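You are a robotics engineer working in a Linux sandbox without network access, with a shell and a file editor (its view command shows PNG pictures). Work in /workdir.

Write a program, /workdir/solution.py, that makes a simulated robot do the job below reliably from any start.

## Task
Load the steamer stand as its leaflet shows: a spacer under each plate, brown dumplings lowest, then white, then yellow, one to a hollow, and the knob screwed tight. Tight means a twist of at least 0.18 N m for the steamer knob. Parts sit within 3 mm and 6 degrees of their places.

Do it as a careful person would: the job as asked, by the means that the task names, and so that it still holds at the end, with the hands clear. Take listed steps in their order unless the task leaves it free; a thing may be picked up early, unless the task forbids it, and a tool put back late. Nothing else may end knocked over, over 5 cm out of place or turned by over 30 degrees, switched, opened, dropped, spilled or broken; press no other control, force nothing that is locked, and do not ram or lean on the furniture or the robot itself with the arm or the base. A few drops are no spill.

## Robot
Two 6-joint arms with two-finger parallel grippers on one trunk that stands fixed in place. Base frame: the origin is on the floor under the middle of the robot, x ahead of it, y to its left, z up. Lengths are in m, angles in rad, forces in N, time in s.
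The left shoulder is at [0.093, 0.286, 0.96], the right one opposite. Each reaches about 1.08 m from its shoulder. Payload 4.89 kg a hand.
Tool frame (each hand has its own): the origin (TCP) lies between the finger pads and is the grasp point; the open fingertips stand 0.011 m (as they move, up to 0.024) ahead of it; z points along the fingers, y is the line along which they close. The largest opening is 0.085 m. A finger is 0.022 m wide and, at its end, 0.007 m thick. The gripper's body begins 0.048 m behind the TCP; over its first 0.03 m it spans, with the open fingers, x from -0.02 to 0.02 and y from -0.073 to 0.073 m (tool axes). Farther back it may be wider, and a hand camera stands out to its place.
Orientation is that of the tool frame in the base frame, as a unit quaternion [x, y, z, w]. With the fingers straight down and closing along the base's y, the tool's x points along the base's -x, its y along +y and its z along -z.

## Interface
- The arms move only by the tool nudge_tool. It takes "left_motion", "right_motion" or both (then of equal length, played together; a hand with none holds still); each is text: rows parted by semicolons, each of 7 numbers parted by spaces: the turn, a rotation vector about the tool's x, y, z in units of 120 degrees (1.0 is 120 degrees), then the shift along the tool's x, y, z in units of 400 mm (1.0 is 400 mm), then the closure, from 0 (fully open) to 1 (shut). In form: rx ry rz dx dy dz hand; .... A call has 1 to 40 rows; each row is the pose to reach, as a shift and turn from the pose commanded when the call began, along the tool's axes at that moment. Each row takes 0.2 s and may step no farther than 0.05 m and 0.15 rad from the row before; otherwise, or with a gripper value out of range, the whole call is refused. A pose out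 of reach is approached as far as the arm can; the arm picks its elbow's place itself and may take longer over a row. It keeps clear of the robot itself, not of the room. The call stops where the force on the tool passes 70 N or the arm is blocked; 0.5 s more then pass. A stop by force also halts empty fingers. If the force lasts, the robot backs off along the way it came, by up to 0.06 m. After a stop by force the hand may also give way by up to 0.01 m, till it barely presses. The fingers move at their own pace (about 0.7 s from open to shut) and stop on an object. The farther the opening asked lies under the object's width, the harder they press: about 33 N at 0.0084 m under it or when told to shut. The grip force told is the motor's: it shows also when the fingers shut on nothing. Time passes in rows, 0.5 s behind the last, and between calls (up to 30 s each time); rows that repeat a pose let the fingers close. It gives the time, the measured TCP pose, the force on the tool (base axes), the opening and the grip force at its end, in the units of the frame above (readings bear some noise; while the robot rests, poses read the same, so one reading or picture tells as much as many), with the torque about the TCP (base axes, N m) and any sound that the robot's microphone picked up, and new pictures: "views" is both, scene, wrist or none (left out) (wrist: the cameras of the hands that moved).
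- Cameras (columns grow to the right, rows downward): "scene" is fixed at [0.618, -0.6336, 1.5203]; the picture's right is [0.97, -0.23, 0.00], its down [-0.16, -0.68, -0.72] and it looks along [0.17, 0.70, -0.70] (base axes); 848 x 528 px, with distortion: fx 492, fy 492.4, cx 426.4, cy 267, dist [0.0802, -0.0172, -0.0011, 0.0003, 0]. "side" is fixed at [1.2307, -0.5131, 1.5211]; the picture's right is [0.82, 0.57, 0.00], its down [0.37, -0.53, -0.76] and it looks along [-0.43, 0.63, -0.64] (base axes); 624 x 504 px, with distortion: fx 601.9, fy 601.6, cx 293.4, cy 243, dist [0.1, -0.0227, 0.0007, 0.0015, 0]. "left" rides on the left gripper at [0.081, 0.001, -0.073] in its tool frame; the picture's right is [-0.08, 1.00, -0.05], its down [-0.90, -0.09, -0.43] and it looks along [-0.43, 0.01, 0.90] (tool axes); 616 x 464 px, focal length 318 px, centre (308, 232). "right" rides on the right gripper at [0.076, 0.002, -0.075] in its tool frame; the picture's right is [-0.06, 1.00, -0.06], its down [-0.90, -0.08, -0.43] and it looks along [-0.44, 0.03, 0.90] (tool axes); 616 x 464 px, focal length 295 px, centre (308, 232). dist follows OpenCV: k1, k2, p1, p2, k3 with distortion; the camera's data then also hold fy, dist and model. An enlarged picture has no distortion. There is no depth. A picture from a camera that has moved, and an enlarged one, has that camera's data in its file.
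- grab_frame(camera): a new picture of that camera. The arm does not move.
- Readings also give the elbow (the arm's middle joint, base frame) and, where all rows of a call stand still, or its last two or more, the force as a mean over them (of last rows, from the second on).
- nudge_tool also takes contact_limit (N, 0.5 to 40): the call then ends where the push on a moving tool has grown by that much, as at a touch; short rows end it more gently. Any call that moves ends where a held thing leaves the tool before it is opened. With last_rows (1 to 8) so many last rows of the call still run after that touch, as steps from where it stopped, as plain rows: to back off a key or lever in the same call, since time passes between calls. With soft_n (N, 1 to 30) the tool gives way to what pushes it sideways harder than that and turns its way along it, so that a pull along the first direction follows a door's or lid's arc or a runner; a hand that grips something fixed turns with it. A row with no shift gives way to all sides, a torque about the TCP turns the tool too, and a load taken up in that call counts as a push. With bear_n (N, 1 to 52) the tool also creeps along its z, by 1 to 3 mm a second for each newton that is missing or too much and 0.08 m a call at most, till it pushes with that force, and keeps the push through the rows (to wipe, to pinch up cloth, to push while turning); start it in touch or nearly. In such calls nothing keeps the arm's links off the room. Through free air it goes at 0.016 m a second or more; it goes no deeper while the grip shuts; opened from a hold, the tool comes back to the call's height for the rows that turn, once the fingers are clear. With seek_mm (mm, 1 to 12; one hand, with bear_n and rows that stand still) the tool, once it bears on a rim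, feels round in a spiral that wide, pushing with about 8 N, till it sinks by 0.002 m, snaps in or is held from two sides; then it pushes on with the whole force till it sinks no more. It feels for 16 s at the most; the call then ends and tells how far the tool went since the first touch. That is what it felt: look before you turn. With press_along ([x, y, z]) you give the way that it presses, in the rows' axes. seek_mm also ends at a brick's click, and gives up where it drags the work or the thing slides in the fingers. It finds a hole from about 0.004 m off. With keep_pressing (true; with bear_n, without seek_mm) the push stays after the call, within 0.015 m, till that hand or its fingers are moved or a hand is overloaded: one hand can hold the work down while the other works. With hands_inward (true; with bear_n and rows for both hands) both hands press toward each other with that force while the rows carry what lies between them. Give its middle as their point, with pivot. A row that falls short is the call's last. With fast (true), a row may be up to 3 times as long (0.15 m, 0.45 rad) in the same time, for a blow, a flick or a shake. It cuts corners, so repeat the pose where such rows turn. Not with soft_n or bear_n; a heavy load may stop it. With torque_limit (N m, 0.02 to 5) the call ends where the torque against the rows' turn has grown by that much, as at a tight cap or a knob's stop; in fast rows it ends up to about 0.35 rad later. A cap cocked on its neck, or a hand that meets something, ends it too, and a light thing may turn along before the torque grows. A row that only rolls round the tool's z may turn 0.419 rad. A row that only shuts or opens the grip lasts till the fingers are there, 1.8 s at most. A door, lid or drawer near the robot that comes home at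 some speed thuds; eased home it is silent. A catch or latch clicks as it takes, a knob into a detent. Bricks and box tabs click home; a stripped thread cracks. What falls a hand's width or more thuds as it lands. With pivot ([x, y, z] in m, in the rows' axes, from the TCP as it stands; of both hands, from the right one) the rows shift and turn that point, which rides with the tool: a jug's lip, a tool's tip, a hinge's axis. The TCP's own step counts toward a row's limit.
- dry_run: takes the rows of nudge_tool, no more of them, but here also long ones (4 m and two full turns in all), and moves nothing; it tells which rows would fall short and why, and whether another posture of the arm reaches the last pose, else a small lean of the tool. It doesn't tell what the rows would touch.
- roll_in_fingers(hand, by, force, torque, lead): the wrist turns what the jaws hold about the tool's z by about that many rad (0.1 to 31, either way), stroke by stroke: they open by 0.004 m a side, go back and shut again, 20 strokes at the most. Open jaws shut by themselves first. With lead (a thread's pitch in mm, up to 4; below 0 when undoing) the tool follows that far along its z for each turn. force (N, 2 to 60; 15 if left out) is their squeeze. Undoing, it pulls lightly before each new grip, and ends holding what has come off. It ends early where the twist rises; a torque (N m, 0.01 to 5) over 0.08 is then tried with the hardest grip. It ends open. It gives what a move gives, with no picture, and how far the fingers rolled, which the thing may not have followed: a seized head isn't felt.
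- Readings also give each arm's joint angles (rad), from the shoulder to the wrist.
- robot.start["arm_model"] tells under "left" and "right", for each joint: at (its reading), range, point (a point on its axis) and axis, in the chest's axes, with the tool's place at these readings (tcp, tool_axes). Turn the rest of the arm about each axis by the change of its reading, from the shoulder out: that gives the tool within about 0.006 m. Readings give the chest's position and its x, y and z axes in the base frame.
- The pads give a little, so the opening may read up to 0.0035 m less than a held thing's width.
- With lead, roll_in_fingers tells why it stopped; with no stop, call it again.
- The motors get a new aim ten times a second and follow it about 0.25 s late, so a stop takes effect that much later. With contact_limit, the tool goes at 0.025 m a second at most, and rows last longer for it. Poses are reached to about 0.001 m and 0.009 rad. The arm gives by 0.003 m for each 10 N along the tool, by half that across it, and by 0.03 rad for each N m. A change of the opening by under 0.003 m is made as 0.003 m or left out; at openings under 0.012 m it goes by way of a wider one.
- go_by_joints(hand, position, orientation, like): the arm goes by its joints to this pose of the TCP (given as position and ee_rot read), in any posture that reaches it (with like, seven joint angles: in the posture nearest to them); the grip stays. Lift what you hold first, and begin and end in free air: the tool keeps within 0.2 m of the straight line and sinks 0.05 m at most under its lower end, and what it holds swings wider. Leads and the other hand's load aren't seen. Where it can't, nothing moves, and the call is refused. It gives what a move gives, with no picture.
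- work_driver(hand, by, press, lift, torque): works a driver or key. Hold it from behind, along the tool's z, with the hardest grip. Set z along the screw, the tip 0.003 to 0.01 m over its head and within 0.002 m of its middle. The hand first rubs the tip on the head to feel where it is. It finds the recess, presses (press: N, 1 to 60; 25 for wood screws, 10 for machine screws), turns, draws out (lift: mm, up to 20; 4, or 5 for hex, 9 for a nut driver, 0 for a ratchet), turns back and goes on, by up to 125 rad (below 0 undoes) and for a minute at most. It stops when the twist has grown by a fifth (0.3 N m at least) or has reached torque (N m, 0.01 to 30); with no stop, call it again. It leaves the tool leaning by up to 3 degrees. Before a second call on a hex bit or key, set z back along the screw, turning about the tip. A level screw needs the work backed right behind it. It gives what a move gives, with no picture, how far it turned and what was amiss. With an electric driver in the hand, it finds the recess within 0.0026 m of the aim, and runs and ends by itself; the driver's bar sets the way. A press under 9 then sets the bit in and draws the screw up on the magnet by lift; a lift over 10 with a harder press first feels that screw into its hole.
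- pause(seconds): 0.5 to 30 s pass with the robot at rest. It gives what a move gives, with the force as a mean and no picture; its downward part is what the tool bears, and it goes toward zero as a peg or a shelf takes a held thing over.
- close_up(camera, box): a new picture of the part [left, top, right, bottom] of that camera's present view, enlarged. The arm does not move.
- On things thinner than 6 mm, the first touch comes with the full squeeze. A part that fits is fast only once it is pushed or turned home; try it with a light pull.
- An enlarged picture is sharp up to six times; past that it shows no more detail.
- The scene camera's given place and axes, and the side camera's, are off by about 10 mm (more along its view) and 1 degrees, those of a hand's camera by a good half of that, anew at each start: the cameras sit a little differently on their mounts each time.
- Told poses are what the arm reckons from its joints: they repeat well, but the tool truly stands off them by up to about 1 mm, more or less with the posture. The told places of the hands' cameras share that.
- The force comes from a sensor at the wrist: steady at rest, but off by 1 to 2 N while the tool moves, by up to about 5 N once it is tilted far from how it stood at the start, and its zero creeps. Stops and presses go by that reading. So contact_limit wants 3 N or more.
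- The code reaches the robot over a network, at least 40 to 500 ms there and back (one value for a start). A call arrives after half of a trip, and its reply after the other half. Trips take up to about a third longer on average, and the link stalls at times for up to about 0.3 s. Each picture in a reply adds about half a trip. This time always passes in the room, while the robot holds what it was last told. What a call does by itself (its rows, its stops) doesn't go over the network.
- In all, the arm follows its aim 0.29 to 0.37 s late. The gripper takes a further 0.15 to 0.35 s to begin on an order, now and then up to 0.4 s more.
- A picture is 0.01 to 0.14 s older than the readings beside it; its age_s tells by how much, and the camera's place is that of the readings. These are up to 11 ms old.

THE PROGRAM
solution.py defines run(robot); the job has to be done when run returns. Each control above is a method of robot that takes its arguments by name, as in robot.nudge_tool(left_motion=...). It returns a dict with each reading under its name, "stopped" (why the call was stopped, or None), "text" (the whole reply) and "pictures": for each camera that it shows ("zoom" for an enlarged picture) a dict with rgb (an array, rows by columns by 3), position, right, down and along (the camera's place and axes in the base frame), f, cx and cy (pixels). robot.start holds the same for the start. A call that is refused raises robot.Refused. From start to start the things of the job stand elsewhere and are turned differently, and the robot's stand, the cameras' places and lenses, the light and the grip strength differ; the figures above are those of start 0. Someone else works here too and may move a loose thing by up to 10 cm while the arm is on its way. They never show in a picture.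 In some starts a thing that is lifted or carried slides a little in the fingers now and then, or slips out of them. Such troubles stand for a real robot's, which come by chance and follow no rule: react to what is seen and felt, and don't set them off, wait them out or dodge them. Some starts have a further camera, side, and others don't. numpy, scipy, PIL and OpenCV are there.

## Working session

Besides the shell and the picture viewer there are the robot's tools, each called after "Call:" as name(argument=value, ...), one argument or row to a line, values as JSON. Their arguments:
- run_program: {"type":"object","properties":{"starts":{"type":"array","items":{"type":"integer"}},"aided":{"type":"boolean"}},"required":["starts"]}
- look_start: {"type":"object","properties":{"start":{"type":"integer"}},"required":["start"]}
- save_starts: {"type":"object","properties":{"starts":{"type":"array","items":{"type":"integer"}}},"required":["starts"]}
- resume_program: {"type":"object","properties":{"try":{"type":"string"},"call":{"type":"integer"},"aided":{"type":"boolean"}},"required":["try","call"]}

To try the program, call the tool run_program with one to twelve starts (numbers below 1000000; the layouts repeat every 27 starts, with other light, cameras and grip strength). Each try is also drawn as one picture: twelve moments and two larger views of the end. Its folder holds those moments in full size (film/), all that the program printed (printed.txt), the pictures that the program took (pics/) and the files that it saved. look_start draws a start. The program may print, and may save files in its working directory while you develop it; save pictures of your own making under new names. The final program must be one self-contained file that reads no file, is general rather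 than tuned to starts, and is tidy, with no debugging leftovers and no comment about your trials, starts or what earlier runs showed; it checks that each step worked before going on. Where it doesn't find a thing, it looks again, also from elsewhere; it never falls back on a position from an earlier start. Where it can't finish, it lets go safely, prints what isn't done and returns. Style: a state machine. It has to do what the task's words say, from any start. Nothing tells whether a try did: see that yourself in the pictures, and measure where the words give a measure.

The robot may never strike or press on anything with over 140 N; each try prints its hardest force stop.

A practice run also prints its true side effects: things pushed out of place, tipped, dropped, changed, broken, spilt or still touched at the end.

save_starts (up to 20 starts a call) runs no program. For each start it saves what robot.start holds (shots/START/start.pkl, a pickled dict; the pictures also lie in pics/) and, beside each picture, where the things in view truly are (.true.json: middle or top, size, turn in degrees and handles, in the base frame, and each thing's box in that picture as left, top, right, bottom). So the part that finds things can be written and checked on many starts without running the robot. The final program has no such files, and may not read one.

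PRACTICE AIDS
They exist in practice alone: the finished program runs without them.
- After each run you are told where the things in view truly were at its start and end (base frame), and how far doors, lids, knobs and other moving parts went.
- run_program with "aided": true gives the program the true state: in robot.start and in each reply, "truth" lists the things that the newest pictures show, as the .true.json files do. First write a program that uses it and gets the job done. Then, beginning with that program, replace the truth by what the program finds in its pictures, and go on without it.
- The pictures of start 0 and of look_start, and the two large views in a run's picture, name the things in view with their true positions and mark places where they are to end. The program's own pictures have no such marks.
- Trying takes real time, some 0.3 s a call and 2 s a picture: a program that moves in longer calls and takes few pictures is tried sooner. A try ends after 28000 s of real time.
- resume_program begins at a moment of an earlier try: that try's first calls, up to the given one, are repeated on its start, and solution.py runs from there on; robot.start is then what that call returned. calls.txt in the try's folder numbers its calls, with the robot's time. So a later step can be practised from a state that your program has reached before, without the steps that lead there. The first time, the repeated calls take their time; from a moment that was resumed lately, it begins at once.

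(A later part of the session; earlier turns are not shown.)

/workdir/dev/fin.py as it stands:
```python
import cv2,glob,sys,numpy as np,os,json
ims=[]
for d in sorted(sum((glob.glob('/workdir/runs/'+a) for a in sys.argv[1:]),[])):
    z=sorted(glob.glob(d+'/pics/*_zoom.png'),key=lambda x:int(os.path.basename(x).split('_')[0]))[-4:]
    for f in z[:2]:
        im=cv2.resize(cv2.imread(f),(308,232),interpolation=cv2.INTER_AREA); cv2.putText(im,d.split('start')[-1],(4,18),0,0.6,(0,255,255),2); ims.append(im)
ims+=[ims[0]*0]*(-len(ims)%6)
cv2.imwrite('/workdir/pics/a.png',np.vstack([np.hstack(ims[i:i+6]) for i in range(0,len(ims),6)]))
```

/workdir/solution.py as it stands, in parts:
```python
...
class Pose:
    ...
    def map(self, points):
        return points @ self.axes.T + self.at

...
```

View /workdir/runs/053_start112/film.png

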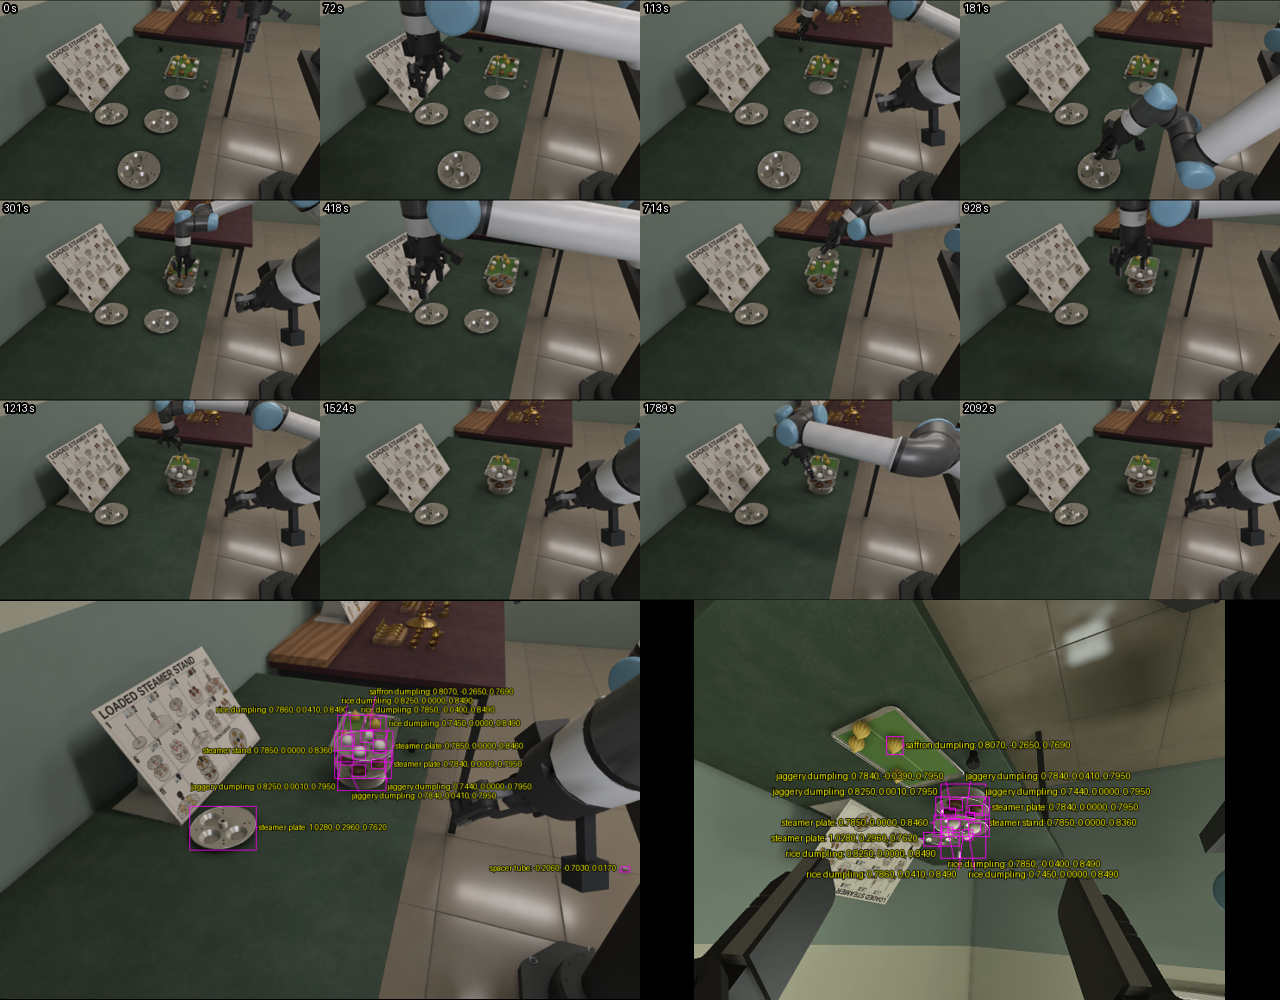

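```bash
cd /workdir/dev; cmp ../solution.py final_v3.py && echo same; python3 fin.py '053_start108' '053_start109' '053_start110' '053_start111' '053_start113'
```

```text
same
```

View /workdir/pics/a.png

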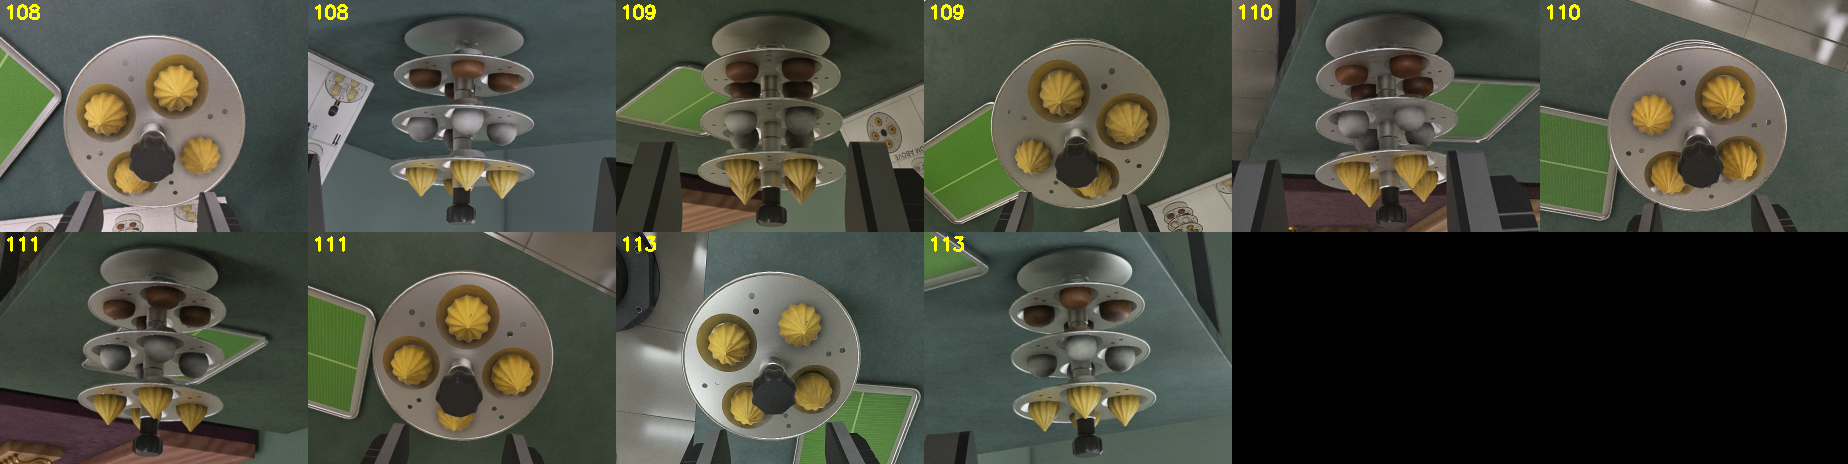

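Call:
run_program(
  starts=[114,115,116,117,118,119],
)

```text
start 114: the program ran to its end; ended at 1102 s after 649 calls; force stops 0; side effects: none; picture: runs/054_start114/film.png
truly, at the start (base frame, m): steamer stand middle [0.812, 0.061, 0.837], turned -8.0 degrees; spacer tube middle [0.641, -0.221, 0.751], turned -73.0 degrees; steamer plate middle [0.712, 0.226, 0.754], turned -47.0 degrees; jaggery dumpling middle [0.805, -0.142, 0.754], turned -172.0 degrees; jaggery dumpling middle [0.8, -0.198, 0.754], turned 21.0 degrees; jaggery dumpling middle [0.851, -0.241, 0.754], turned -11.0 degrees; jaggery dumpling middle [0.86, -0.136, 0.754], turned -59.0 degrees; spacer tube middle [0.619, -0.119, 0.751], turned -133.0 degrees; steamer plate middle [0.663, 0.421, 0.754], turned -50.0 degrees; rice dumpling middle [0.801, -0.248, 0.759], turned 155.0 degrees; rice dumpling middle [0.927, -0.191, 0.759], turned -49.0 degrees; rice dumpling middle [0.879, -0.185, 0.759], turned 15.0 degrees; rice dumpling middle [0.874, -0.317, 0.759], turned 153.0 degrees; spacer tube middle [0.682, -0.03, 0.751], turned 44.0 degrees; steamer plate middle [0.871, 0.32, 0.754], turned -45.0 degrees; saffron dumpling middle [0.929, -0.133, 0.761], turned -75.0 degrees
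truly, at the end (base frame, m): steamer stand middle [0.755, 0.045, 0.837], turned -72.0 degrees; spacer tube middle [0.755, 0.044, 0.764], turned -133.0 degrees; steamer plate middle [0.755, 0.045, 0.848], turned -154.0 degrees; jaggery dumpling middle [0.794, 0.066, 0.791], turned 80.0 degrees; jaggery dumpling middle [0.775, 0.004, 0.791], turned -58.0 degrees; jaggery dumpling middle [0.734, 0.085, 0.791], turned -29.0 degrees; jaggery dumpling middle [0.713, 0.024, 0.791], turned -136.0 degrees; spacer tube middle [0.754, 0.045, 0.82], turned 161.0 degrees; steamer plate middle [0.754, 0.045, 0.792], turned -153.0 degrees; rice dumpling middle [0.735, 0.085, 0.851], turned 152.0 degrees; rice dumpling middle [0.774, 0.005, 0.851], turned -97.0 degrees; rice dumpling middle [0.714, 0.024, 0.851], turned -4.0 degrees; rice dumpling middle [0.794, 0.065, 0.851], turned 61.0 degrees; spacer tube middle [0.755, 0.045, 0.876], turned -10.0 degrees; steamer plate middle [0.755, 0.045, 0.904], turned -154.0 degrees; saffron dumpling middle [0.715, 0.025, 0.91], turned 175.0 degrees
Done: the stand is loaded and the knob is tight.

start 115: the program ran to its end; ended at 1180 s after 715 calls; force stops 0; side effects: none; picture: runs/054_start115/film.png
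truly, at the start (base frame, m): steamer stand middle [0.961, 0.091, 0.831], turned -47.0 degrees; spacer tube middle [0.611, -0.089, 0.751], turned 47.0 degrees; steamer plate middle [0.744, 0.241, 0.754], turned -40.0 degrees; jaggery dumpling middle [0.878, -0.236, 0.754], turned -32.0 degrees; jaggery dumpling middle [0.754, -0.144, 0.754], turned 70.0 degrees; jaggery dumpling middle [0.832, -0.199, 0.754], turned -62.0 degrees; jaggery dumpling middle [0.741, -0.255, 0.754], turned -141.0 degrees; spacer tube middle [0.829, 0.073, 0.751], turned 173.0 degrees; steamer plate middle [0.723, 0.454, 0.754], turned -59.0 degrees; rice dumpling middle [0.877, -0.104, 0.758], turned 63.0 degrees; rice dumpling middle [0.808, -0.146, 0.758], turned -125.0 degrees; rice dumpling middle [0.832, -0.076, 0.758], turned 24.0 degrees; rice dumpling middle [0.87, -0.293, 0.758], turned -9.0 degrees; spacer tube middle [0.626, -0.186, 0.751], turned 95.0 degrees; steamer plate middle [0.915, 0.365, 0.754], turned -65.0 degrees; saffron dumpling middle [0.773, -0.07, 0.761], turned 37.0 degrees
truly, at the end (base frame, m): steamer stand middle [0.696, 0.045, 0.831], turned -62.0 degrees; spacer tube middle [0.697, 0.045, 0.814], turned 41.0 degrees; steamer plate middle [0.696, 0.045, 0.84], turned -90.0 degrees; jaggery dumpling middle [0.696, 0.003, 0.787], turned 14.0 degrees; jaggery dumpling middle [0.697, 0.088, 0.787], turned 145.0 degrees; jaggery dumpling middle [0.654, 0.045, 0.787], turned 0.0 degrees; jaggery dumpling middle [0.737, 0.045, 0.787], turned -81.0 degrees; spacer tube middle [0.697, 0.045, 0.867], turned -112.0 degrees; steamer plate middle [0.696, 0.045, 0.788], turned -90.0 degrees; rice dumpling middle [0.739, 0.045, 0.844], turned 153.0 degrees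; rice dumpling middle [0.655, 0.045, 0.844], turned -110.0 degrees; rice dumpling middle [0.696, 0.088, 0.844], turned 54.0 degrees; rice dumpling middle [0.696, 0.004, 0.844], turned 37.0 degrees; spacer tube middle [0.697, 0.045, 0.762], turned 108.0 degrees; steamer plate middle [0.696, 0.045, 0.893], turned -90.0 degrees; saffron dumpling middle [0.696, 0.004, 0.898], turned -8.0 degrees
Done: the stand is loaded and the knob is tight.

start 116: the program ran to its end; ended at 970 s after 701 calls; force stops 0; side effects: none; picture: runs/054_start116/film.png
truly, at the start (base frame, m): steamer stand middle [0.941, 0.045, 0.846], turned 121.0 degrees; spacer tube middle [0.682, -0.377, 0.761], turned 119.0 degrees; steamer plate middle [0.715, 0.032, 0.764], turned -141.0 degrees; jaggery dumpling middle [0.928, -0.132, 0.763], turned 69.0 degrees; jaggery dumpling middle [0.827, -0.24, 0.763], turned -157.0 degrees; jaggery dumpling middle [0.849, -0.287, 0.763], turned -163.0 degrees; jaggery dumpling middle [0.877, -0.327, 0.763], turned -90.0 degrees; spacer tube middle [0.701, -0.222, 0.761], turned 17.0 degrees; steamer plate middle [0.694, 0.351, 0.764], turned -42.0 degrees; rice dumpling middle [0.875, -0.157, 0.768], turned -92.0 degrees; rice dumpling middle [0.88, -0.233, 0.768], turned -33.0 degrees; rice dumpling middle [0.927, -0.274, 0.768], turned -61.0 degrees; rice dumpling middle [0.949, -0.328, 0.768], turned 31.0 degrees; spacer tube middle [0.833, -0.419, 0.761], turned 152.0 degrees; steamer plate middle [0.874, 0.298, 0.764], turned -61.0 degrees; saffron dumpling middle [0.802, -0.173, 0.771], turned -77.0 degrees
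truly, at the end (base frame, m): steamer stand middle [0.842, -0.533, 0.846], turned 77.0 degrees; spacer tube middle [0.842, -0.533, 0.773], turned 89.0 degrees; steamer plate middle [0.841, -0.533, 0.801], turned 167.0 degrees; jaggery dumpling middle [0.831, -0.577, 0.8], turned 57.0 degrees; jaggery dumpling middle [0.853, -0.49, 0.8], turned 174.0 degrees; jaggery dumpling middle [0.885, -0.544, 0.8], turned 95.0 degrees; jaggery dumpling middle [0.798, -0.523, 0.8], turned -134.0 degrees; spacer tube middle [0.842, -0.533, 0.828], turned -25.0 degrees; steamer plate middle [0.842, -0.533, 0.856], turned -103.0 degrees; rice dumpling middle [0.831, -0.576, 0.86], turned -120.0 degrees; rice dumpling middle [0.885, -0.543, 0.86], turned -61.0 degrees; rice dumpling middle [0.798, -0.522, 0.86], turned -74.0 degrees; rice dumpling middle [0.852, -0.489, 0.86], turned -28.0 degrees; spacer tube middle [0.842, -0.533, 0.884], turned -179.0 degrees; steamer plate middle [0.841, -0.533, 0.912], turned -103.0 degrees; saffron dumpling middle [0.798, -0.522, 0.918], turned -120.0 degrees
Done: the stand is loaded and the knob is tight.

start 117: the program ran to its end; ended at 1183 s after 777 calls; force stops 0; side effects: none; picture: runs/054_start117/film.png
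truly, at the start (base frame, m): steamer stand middle [0.937, -0.05, 0.83], turned 17.0 degrees; spacer tube middle [0.827, -0.131, 0.747], turned -1.0 degrees; steamer plate middle [0.741, 0.097, 0.75], turned -39.0 degrees; jaggery dumpling middle [0.873, -0.458, 0.75], turned -129.0 degrees; jaggery dumpling middle [0.88, -0.353, 0.75], turned -12.0 degrees; jaggery dumpling middle [0.89, -0.401, 0.75], turned -170.0 degrees; jaggery dumpling middle [0.855, -0.303, 0.75], turned 19.0 degrees; spacer tube middle [0.723, -0.385, 0.747], turned -112.0 degrees; steamer plate middle [0.718, 0.3, 0.75], turned -53.0 degrees; rice dumpling middle [0.932, -0.274, 0.755], turned -14.0 degrees; rice dumpling middle [0.82, -0.359, 0.755], turned 2.0 degrees; rice dumpling middle [0.829, -0.419, 0.755], turned -9.0 degrees; rice dumpling middle [0.797, -0.314, 0.755], turned 1.0 degrees; spacer tube middle [0.683, -0.11, 0.747], turned 12.0 degrees; steamer plate middle [0.922, 0.189, 0.75], turned -48.0 degrees; saffron dumpling middle [0.809, -0.477, 0.757], turned 89.0 degrees
truly, at the end (base frame, m): steamer stand middle [0.814, -0.061, 0.83], turned -47.0 degrees; spacer tube middle [0.814, -0.061, 0.813], turned -71.0 degrees; steamer plate middle [0.814, -0.061, 0.84], turned -141.0 degrees; jaggery dumpling middle [0.849, -0.034, 0.785], turned -165.0 degrees; jaggery dumpling middle [0.786, -0.027, 0.785], turned -63.0 degrees; jaggery dumpling middle [0.78, -0.087, 0.785], turned -159.0 degrees; jaggery dumpling middle [0.841, -0.095, 0.785], turned 178.0 degrees; spacer tube middle [0.814, -0.061, 0.759], turned -150.0 degrees; steamer plate middle [0.814, -0.061, 0.786], turned -141.0 degrees; rice dumpling middle [0.781, -0.089, 0.844], turned -109.0 degrees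; rice dumpling middle [0.842, -0.095, 0.844], turned -19.0 degrees; rice dumpling middle [0.787, -0.027, 0.844], turned -44.0 degrees; rice dumpling middle [0.848, -0.033, 0.844], turned 10.0 degrees; spacer tube middle [0.814, -0.061, 0.868], turned -55.0 degrees; steamer plate middle [0.815, -0.061, 0.895], turned -141.0 degrees; saffron dumpling middle [0.841, -0.096, 0.901], turned 15.0 degrees
lift: the yellow dumpling is not in the fingers
Done: the stand is loaded and the knob is tight.

start 118: the program ran to its end; ended at 1019 s after 750 calls; force stops 0; side effects: none; picture: runs/054_start118/film.png
truly, at the start (base frame, m): steamer stand middle [0.963, -0.04, 0.845], turned 60.0 degrees; spacer tube middle [0.646, -0.406, 0.759], turned -120.0 degrees; steamer plate middle [0.727, 0.085, 0.762], turned -66.0 degrees; jaggery dumpling middle [0.815, -0.267, 0.762], turned -28.0 degrees; jaggery dumpling middle [0.77, -0.381, 0.762], turned 124.0 degrees; jaggery dumpling middle [0.93, -0.301, 0.762], turned 95.0 degrees; jaggery dumpling middle [0.751, -0.437, 0.762], turned 78.0 degrees; spacer tube middle [0.681, -0.471, 0.759], turned 37.0 degrees; steamer plate middle [0.754, 0.275, 0.762], turned -62.0 degrees; rice dumpling middle [0.776, -0.319, 0.767], turned -33.0 degrees; rice dumpling middle [0.861, -0.337, 0.767], turned 127.0 degrees; rice dumpling middle [0.903, -0.362, 0.767], turned -88.0 degrees; rice dumpling middle [0.811, -0.444, 0.767], turned -98.0 degrees; spacer tube middle [0.969, -0.198, 0.759], turned 124.0 degrees; steamer plate middle [0.949, 0.2, 0.762], turned -49.0 degrees; saffron dumpling middle [0.864, -0.273, 0.769], turned 143.0 degrees
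truly, at the end (base frame, m): steamer stand middle [0.8, -0.075, 0.845], turned 66.0 degrees; spacer tube middle [0.8, -0.075, 0.771], turned -92.0 degrees; steamer plate middle [0.8, -0.075, 0.855], turned -91.0 degrees; jaggery dumpling middle [0.8, -0.12, 0.798], turned -15.0 degrees; jaggery dumpling middle [0.756, -0.074, 0.798], turned -177.0 degrees; jaggery dumpling middle [0.844, -0.074, 0.798], turned 140.0 degrees; jaggery dumpling middle [0.801, -0.03, 0.798], turned 49.0 degrees; spacer tube middle [0.8, -0.074, 0.827], turned 77.0 degrees; steamer plate middle [0.8, -0.074, 0.799], turned -90.0 degrees; rice dumpling middle [0.801, -0.029, 0.859], turned 26.0 degrees; rice dumpling middle [0.846, -0.075, 0.859], turned 141.0 degrees; rice dumpling middle [0.8, -0.119, 0.859], turned -73.0 degrees; rice dumpling middle [0.756, -0.074, 0.859], turned -158.0 degrees; spacer tube middle [0.8, -0.075, 0.883], turned 122.0 degrees; steamer plate middle [0.8, -0.074, 0.911], turned -91.0 degrees; saffron dumpling middle [0.8, -0.03, 0.917], turned 112.0 degrees
Done: the stand is loaded and the knob is tight.

start 119: the program ran to its end; ended at 1888 s after 1029 calls; force stops 0; side effects: none; picture: runs/054_start119/film.png
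truly, at the start (base frame, m): steamer stand middle [0.856, 0.005, 0.833], turned -90.0 degrees; spacer tube middle [0.712, -0.326, 0.744], turned -80.0 degrees; steamer plate middle [0.698, 0.177, 0.747], turned -59.0 degrees; jaggery dumpling middle [0.855, -0.204, 0.747], turned 178.0 degrees; jaggery dumpling middle [0.839, -0.263, 0.747], turned 36.0 degrees; jaggery dumpling middle [0.855, -0.325, 0.747], turned 171.0 degrees; jaggery dumpling middle [0.838, -0.384, 0.747], turned -175.0 degrees; spacer tube middle [0.647, -0.432, 0.744], turned 68.0 degrees; steamer plate middle [0.76, 0.399, 0.747], turned -63.0 degrees; rice dumpling middle [0.915, -0.198, 0.752], turned 41.0 degrees; rice dumpling middle [0.923, -0.275, 0.752], turned 79.0 degrees; rice dumpling middle [0.914, -0.337, 0.752], turned 154.0 degrees; rice dumpling middle [0.889, -0.385, 0.752], turned -74.0 degrees; spacer tube middle [0.713, -0.054, 0.744], turned -83.0 degrees; steamer plate middle [0.888, 0.261, 0.747], turned -51.0 degrees; saffron dumpling middle [0.966, -0.212, 0.754], turned -174.0 degrees
truly, at the end (base frame, m): steamer stand middle [0.8, -0.029, 0.833], turned -109.0 degrees; spacer tube middle [0.8, -0.029, 0.757], turned -80.0 degrees; steamer plate middle [0.8, -0.029, 0.786], turned -93.0 degrees; jaggery dumpling middle [0.803, 0.019, 0.785], turned 109.0 degrees; jaggery dumpling middle [0.797, -0.076, 0.785], turned 71.0 degrees; jaggery dumpling middle [0.754, -0.026, 0.785], turned -164.0 degrees; jaggery dumpling middle [0.848, -0.032, 0.785], turned -132.0 degrees; spacer tube middle [0.8, -0.029, 0.873], turned 144.0 degrees; steamer plate middle [0.8, -0.029, 0.844], turned -93.0 degrees; rice dumpling middle [0.803, 0.017, 0.848], turned 84.0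 degrees; rice dumpling middle [0.755, -0.026, 0.848], turned 77.0 degrees; rice dumpling middle [0.847, -0.032, 0.848], turned -135.0 degrees; rice dumpling middle [0.799, -0.076, 0.848], turned -33.0 degrees; spacer tube middle [0.801, -0.029, 0.815], turned -111.0 degrees; steamer plate middle [0.8, -0.029, 0.902], turned -93.0 degrees; saffron dumpling middle [0.798, -0.076, 0.909], turned -88.0 degrees
lift: the spacer is not in the fingers
carry: the brown dumpling is not in the fingers
carry: the spacer is not in the fingers
Done: the stand is loaded and the knob is tight.
```

```bash
cd /workdir/dev; python3 fin.py '054*'
```

```text
(no output)
```

View /workdir/pics/a.png

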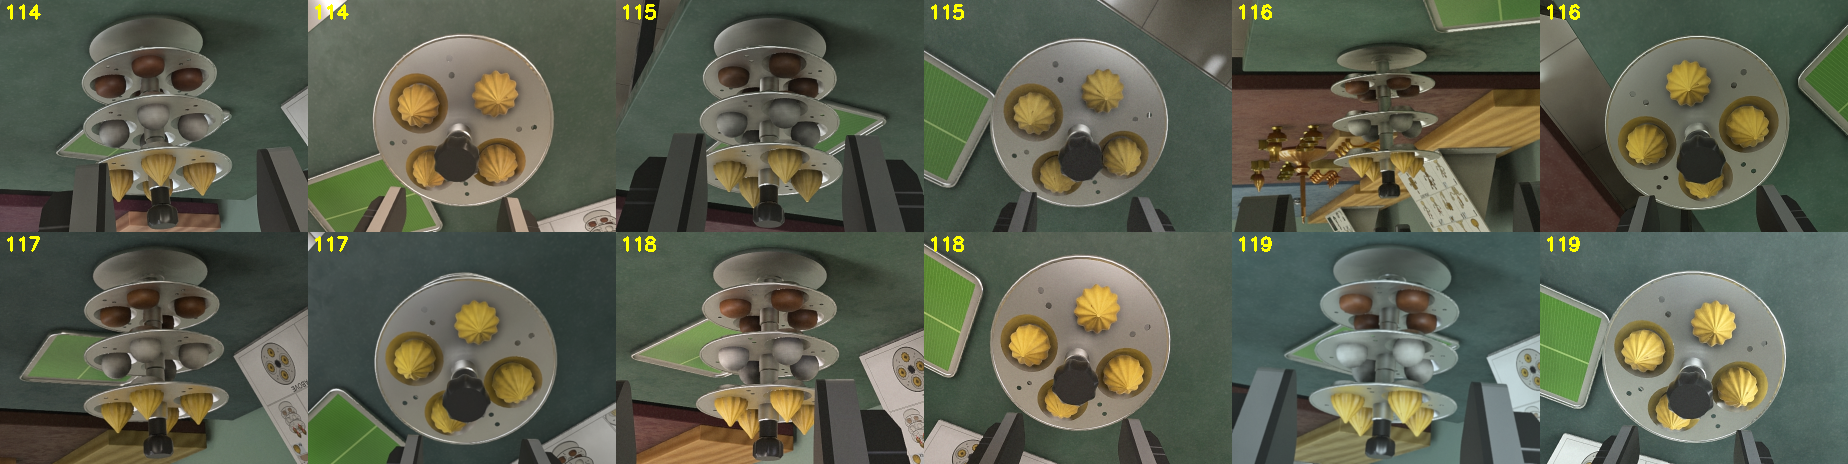

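```bash
cd /workdir; cmp solution.py runs/054_start119/solution.py && cmp solution.py runs/053_start108/solution.py && echo "same file as in the 12 tries"; python3 - <<'EOF'
import ast,re,collections
s=open('solution.py').read(); t=ast.parse(s)
print('imports',sorted({(n.module if isinstance(n,ast.ImportFrom) else n.names[0].name) for n in ast.walk(t) if isinstance(n,(ast.Import,ast.ImportFrom))}))
c=collections.Counter(re.findall(r'[A-Za-z_]\w*',s))
names=[n.name for n in ast.walk(t) if isinstance(n,(ast.FunctionDef,ast.ClassDef))]+[x.id for n in t.body if isinstance(n,ast.Assign) for x in ast.walk(n.targets[0]) if isinstance(x,ast.Name)]
print('unused',[n for n in names if c[n]==1 and not c[n.upper()] and not n.startswith('__')])
print('suspect',re.findall(r'(?i)\b(?:open\(|imread|imwrite|np\.load|pickle|truth|trial|earlier run|start \d+|sleep)',s))
print('prints',len(re.findall(r'\bprint\(',s)),'longest line',max(map(len,s.split('\n'))))
EOF
for d in runs/053_* runs/054_*; do echo "$(basename $d) lost=$(grep -c 'in the fingers\|left the fingers' $d/printed.txt) moved=$(grep -c 'not where it was' $d/printed.txt) done=$(grep -c '^Done' $d/printed.txt)"; done
```

```text
same file as in the 12 tries
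imports ['contextlib', 'cv2', 'dataclasses', 'enum', 'functools', 'itertools', 'numpy', 'scipy', 'scipy.spatial.distance', 'scipy.spatial.transform']
unused []
suspect ['trial', 'trial', 'trial', 'trial', 'trial', 'trial', 'trial', 'trial', 'trial', 'trial', 'trial', 'trial']
prints 2 longest line 120
053_start108 lost=2 moved=0 done=1
053_start109 lost=0 moved=0 done=1
053_start110 lost=1 moved=1 done=1
053_start111 lost=0 moved=3 done=1
053_start112 lost=1 moved=0 done=0
053_start113 lost=0 moved=1 done=1
054_start114 lost=0 moved=0 done=1
054_start115 lost=0 moved=0 done=1
054_start116 lost=0 moved=0 done=1
054_start117 lost=1 moved=0 done=1
054_start118 lost=0 moved=0 done=1
054_start119 lost=3 moved=0 done=1
```

```bash
cd /workdir; grep -n -i trial solution.py | cut -c1-150; cmp solution.py dev/final_v3.py && echo unchanged
```

```text
917:        trials = self.random.uniform(-1, 1, (min(50 * 2 ** count, 1200), count))
918:        trials[0] = 0
920:            steps = trials @ basis
926:            best = trials[np.argsort(-scores)[:10]]
927:            trials = np.repeat(best, 16, 0)
928:            trials = np.where(self.random.random(trials.shape) < 0.3 / count,
929:                              self.random.uniform(-1, 1, trials.shape),
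930:                              trials + self.random.normal(0, scatter, trials.shape))
931:            trials = np.concatenate([best, trials])
unchanged
```

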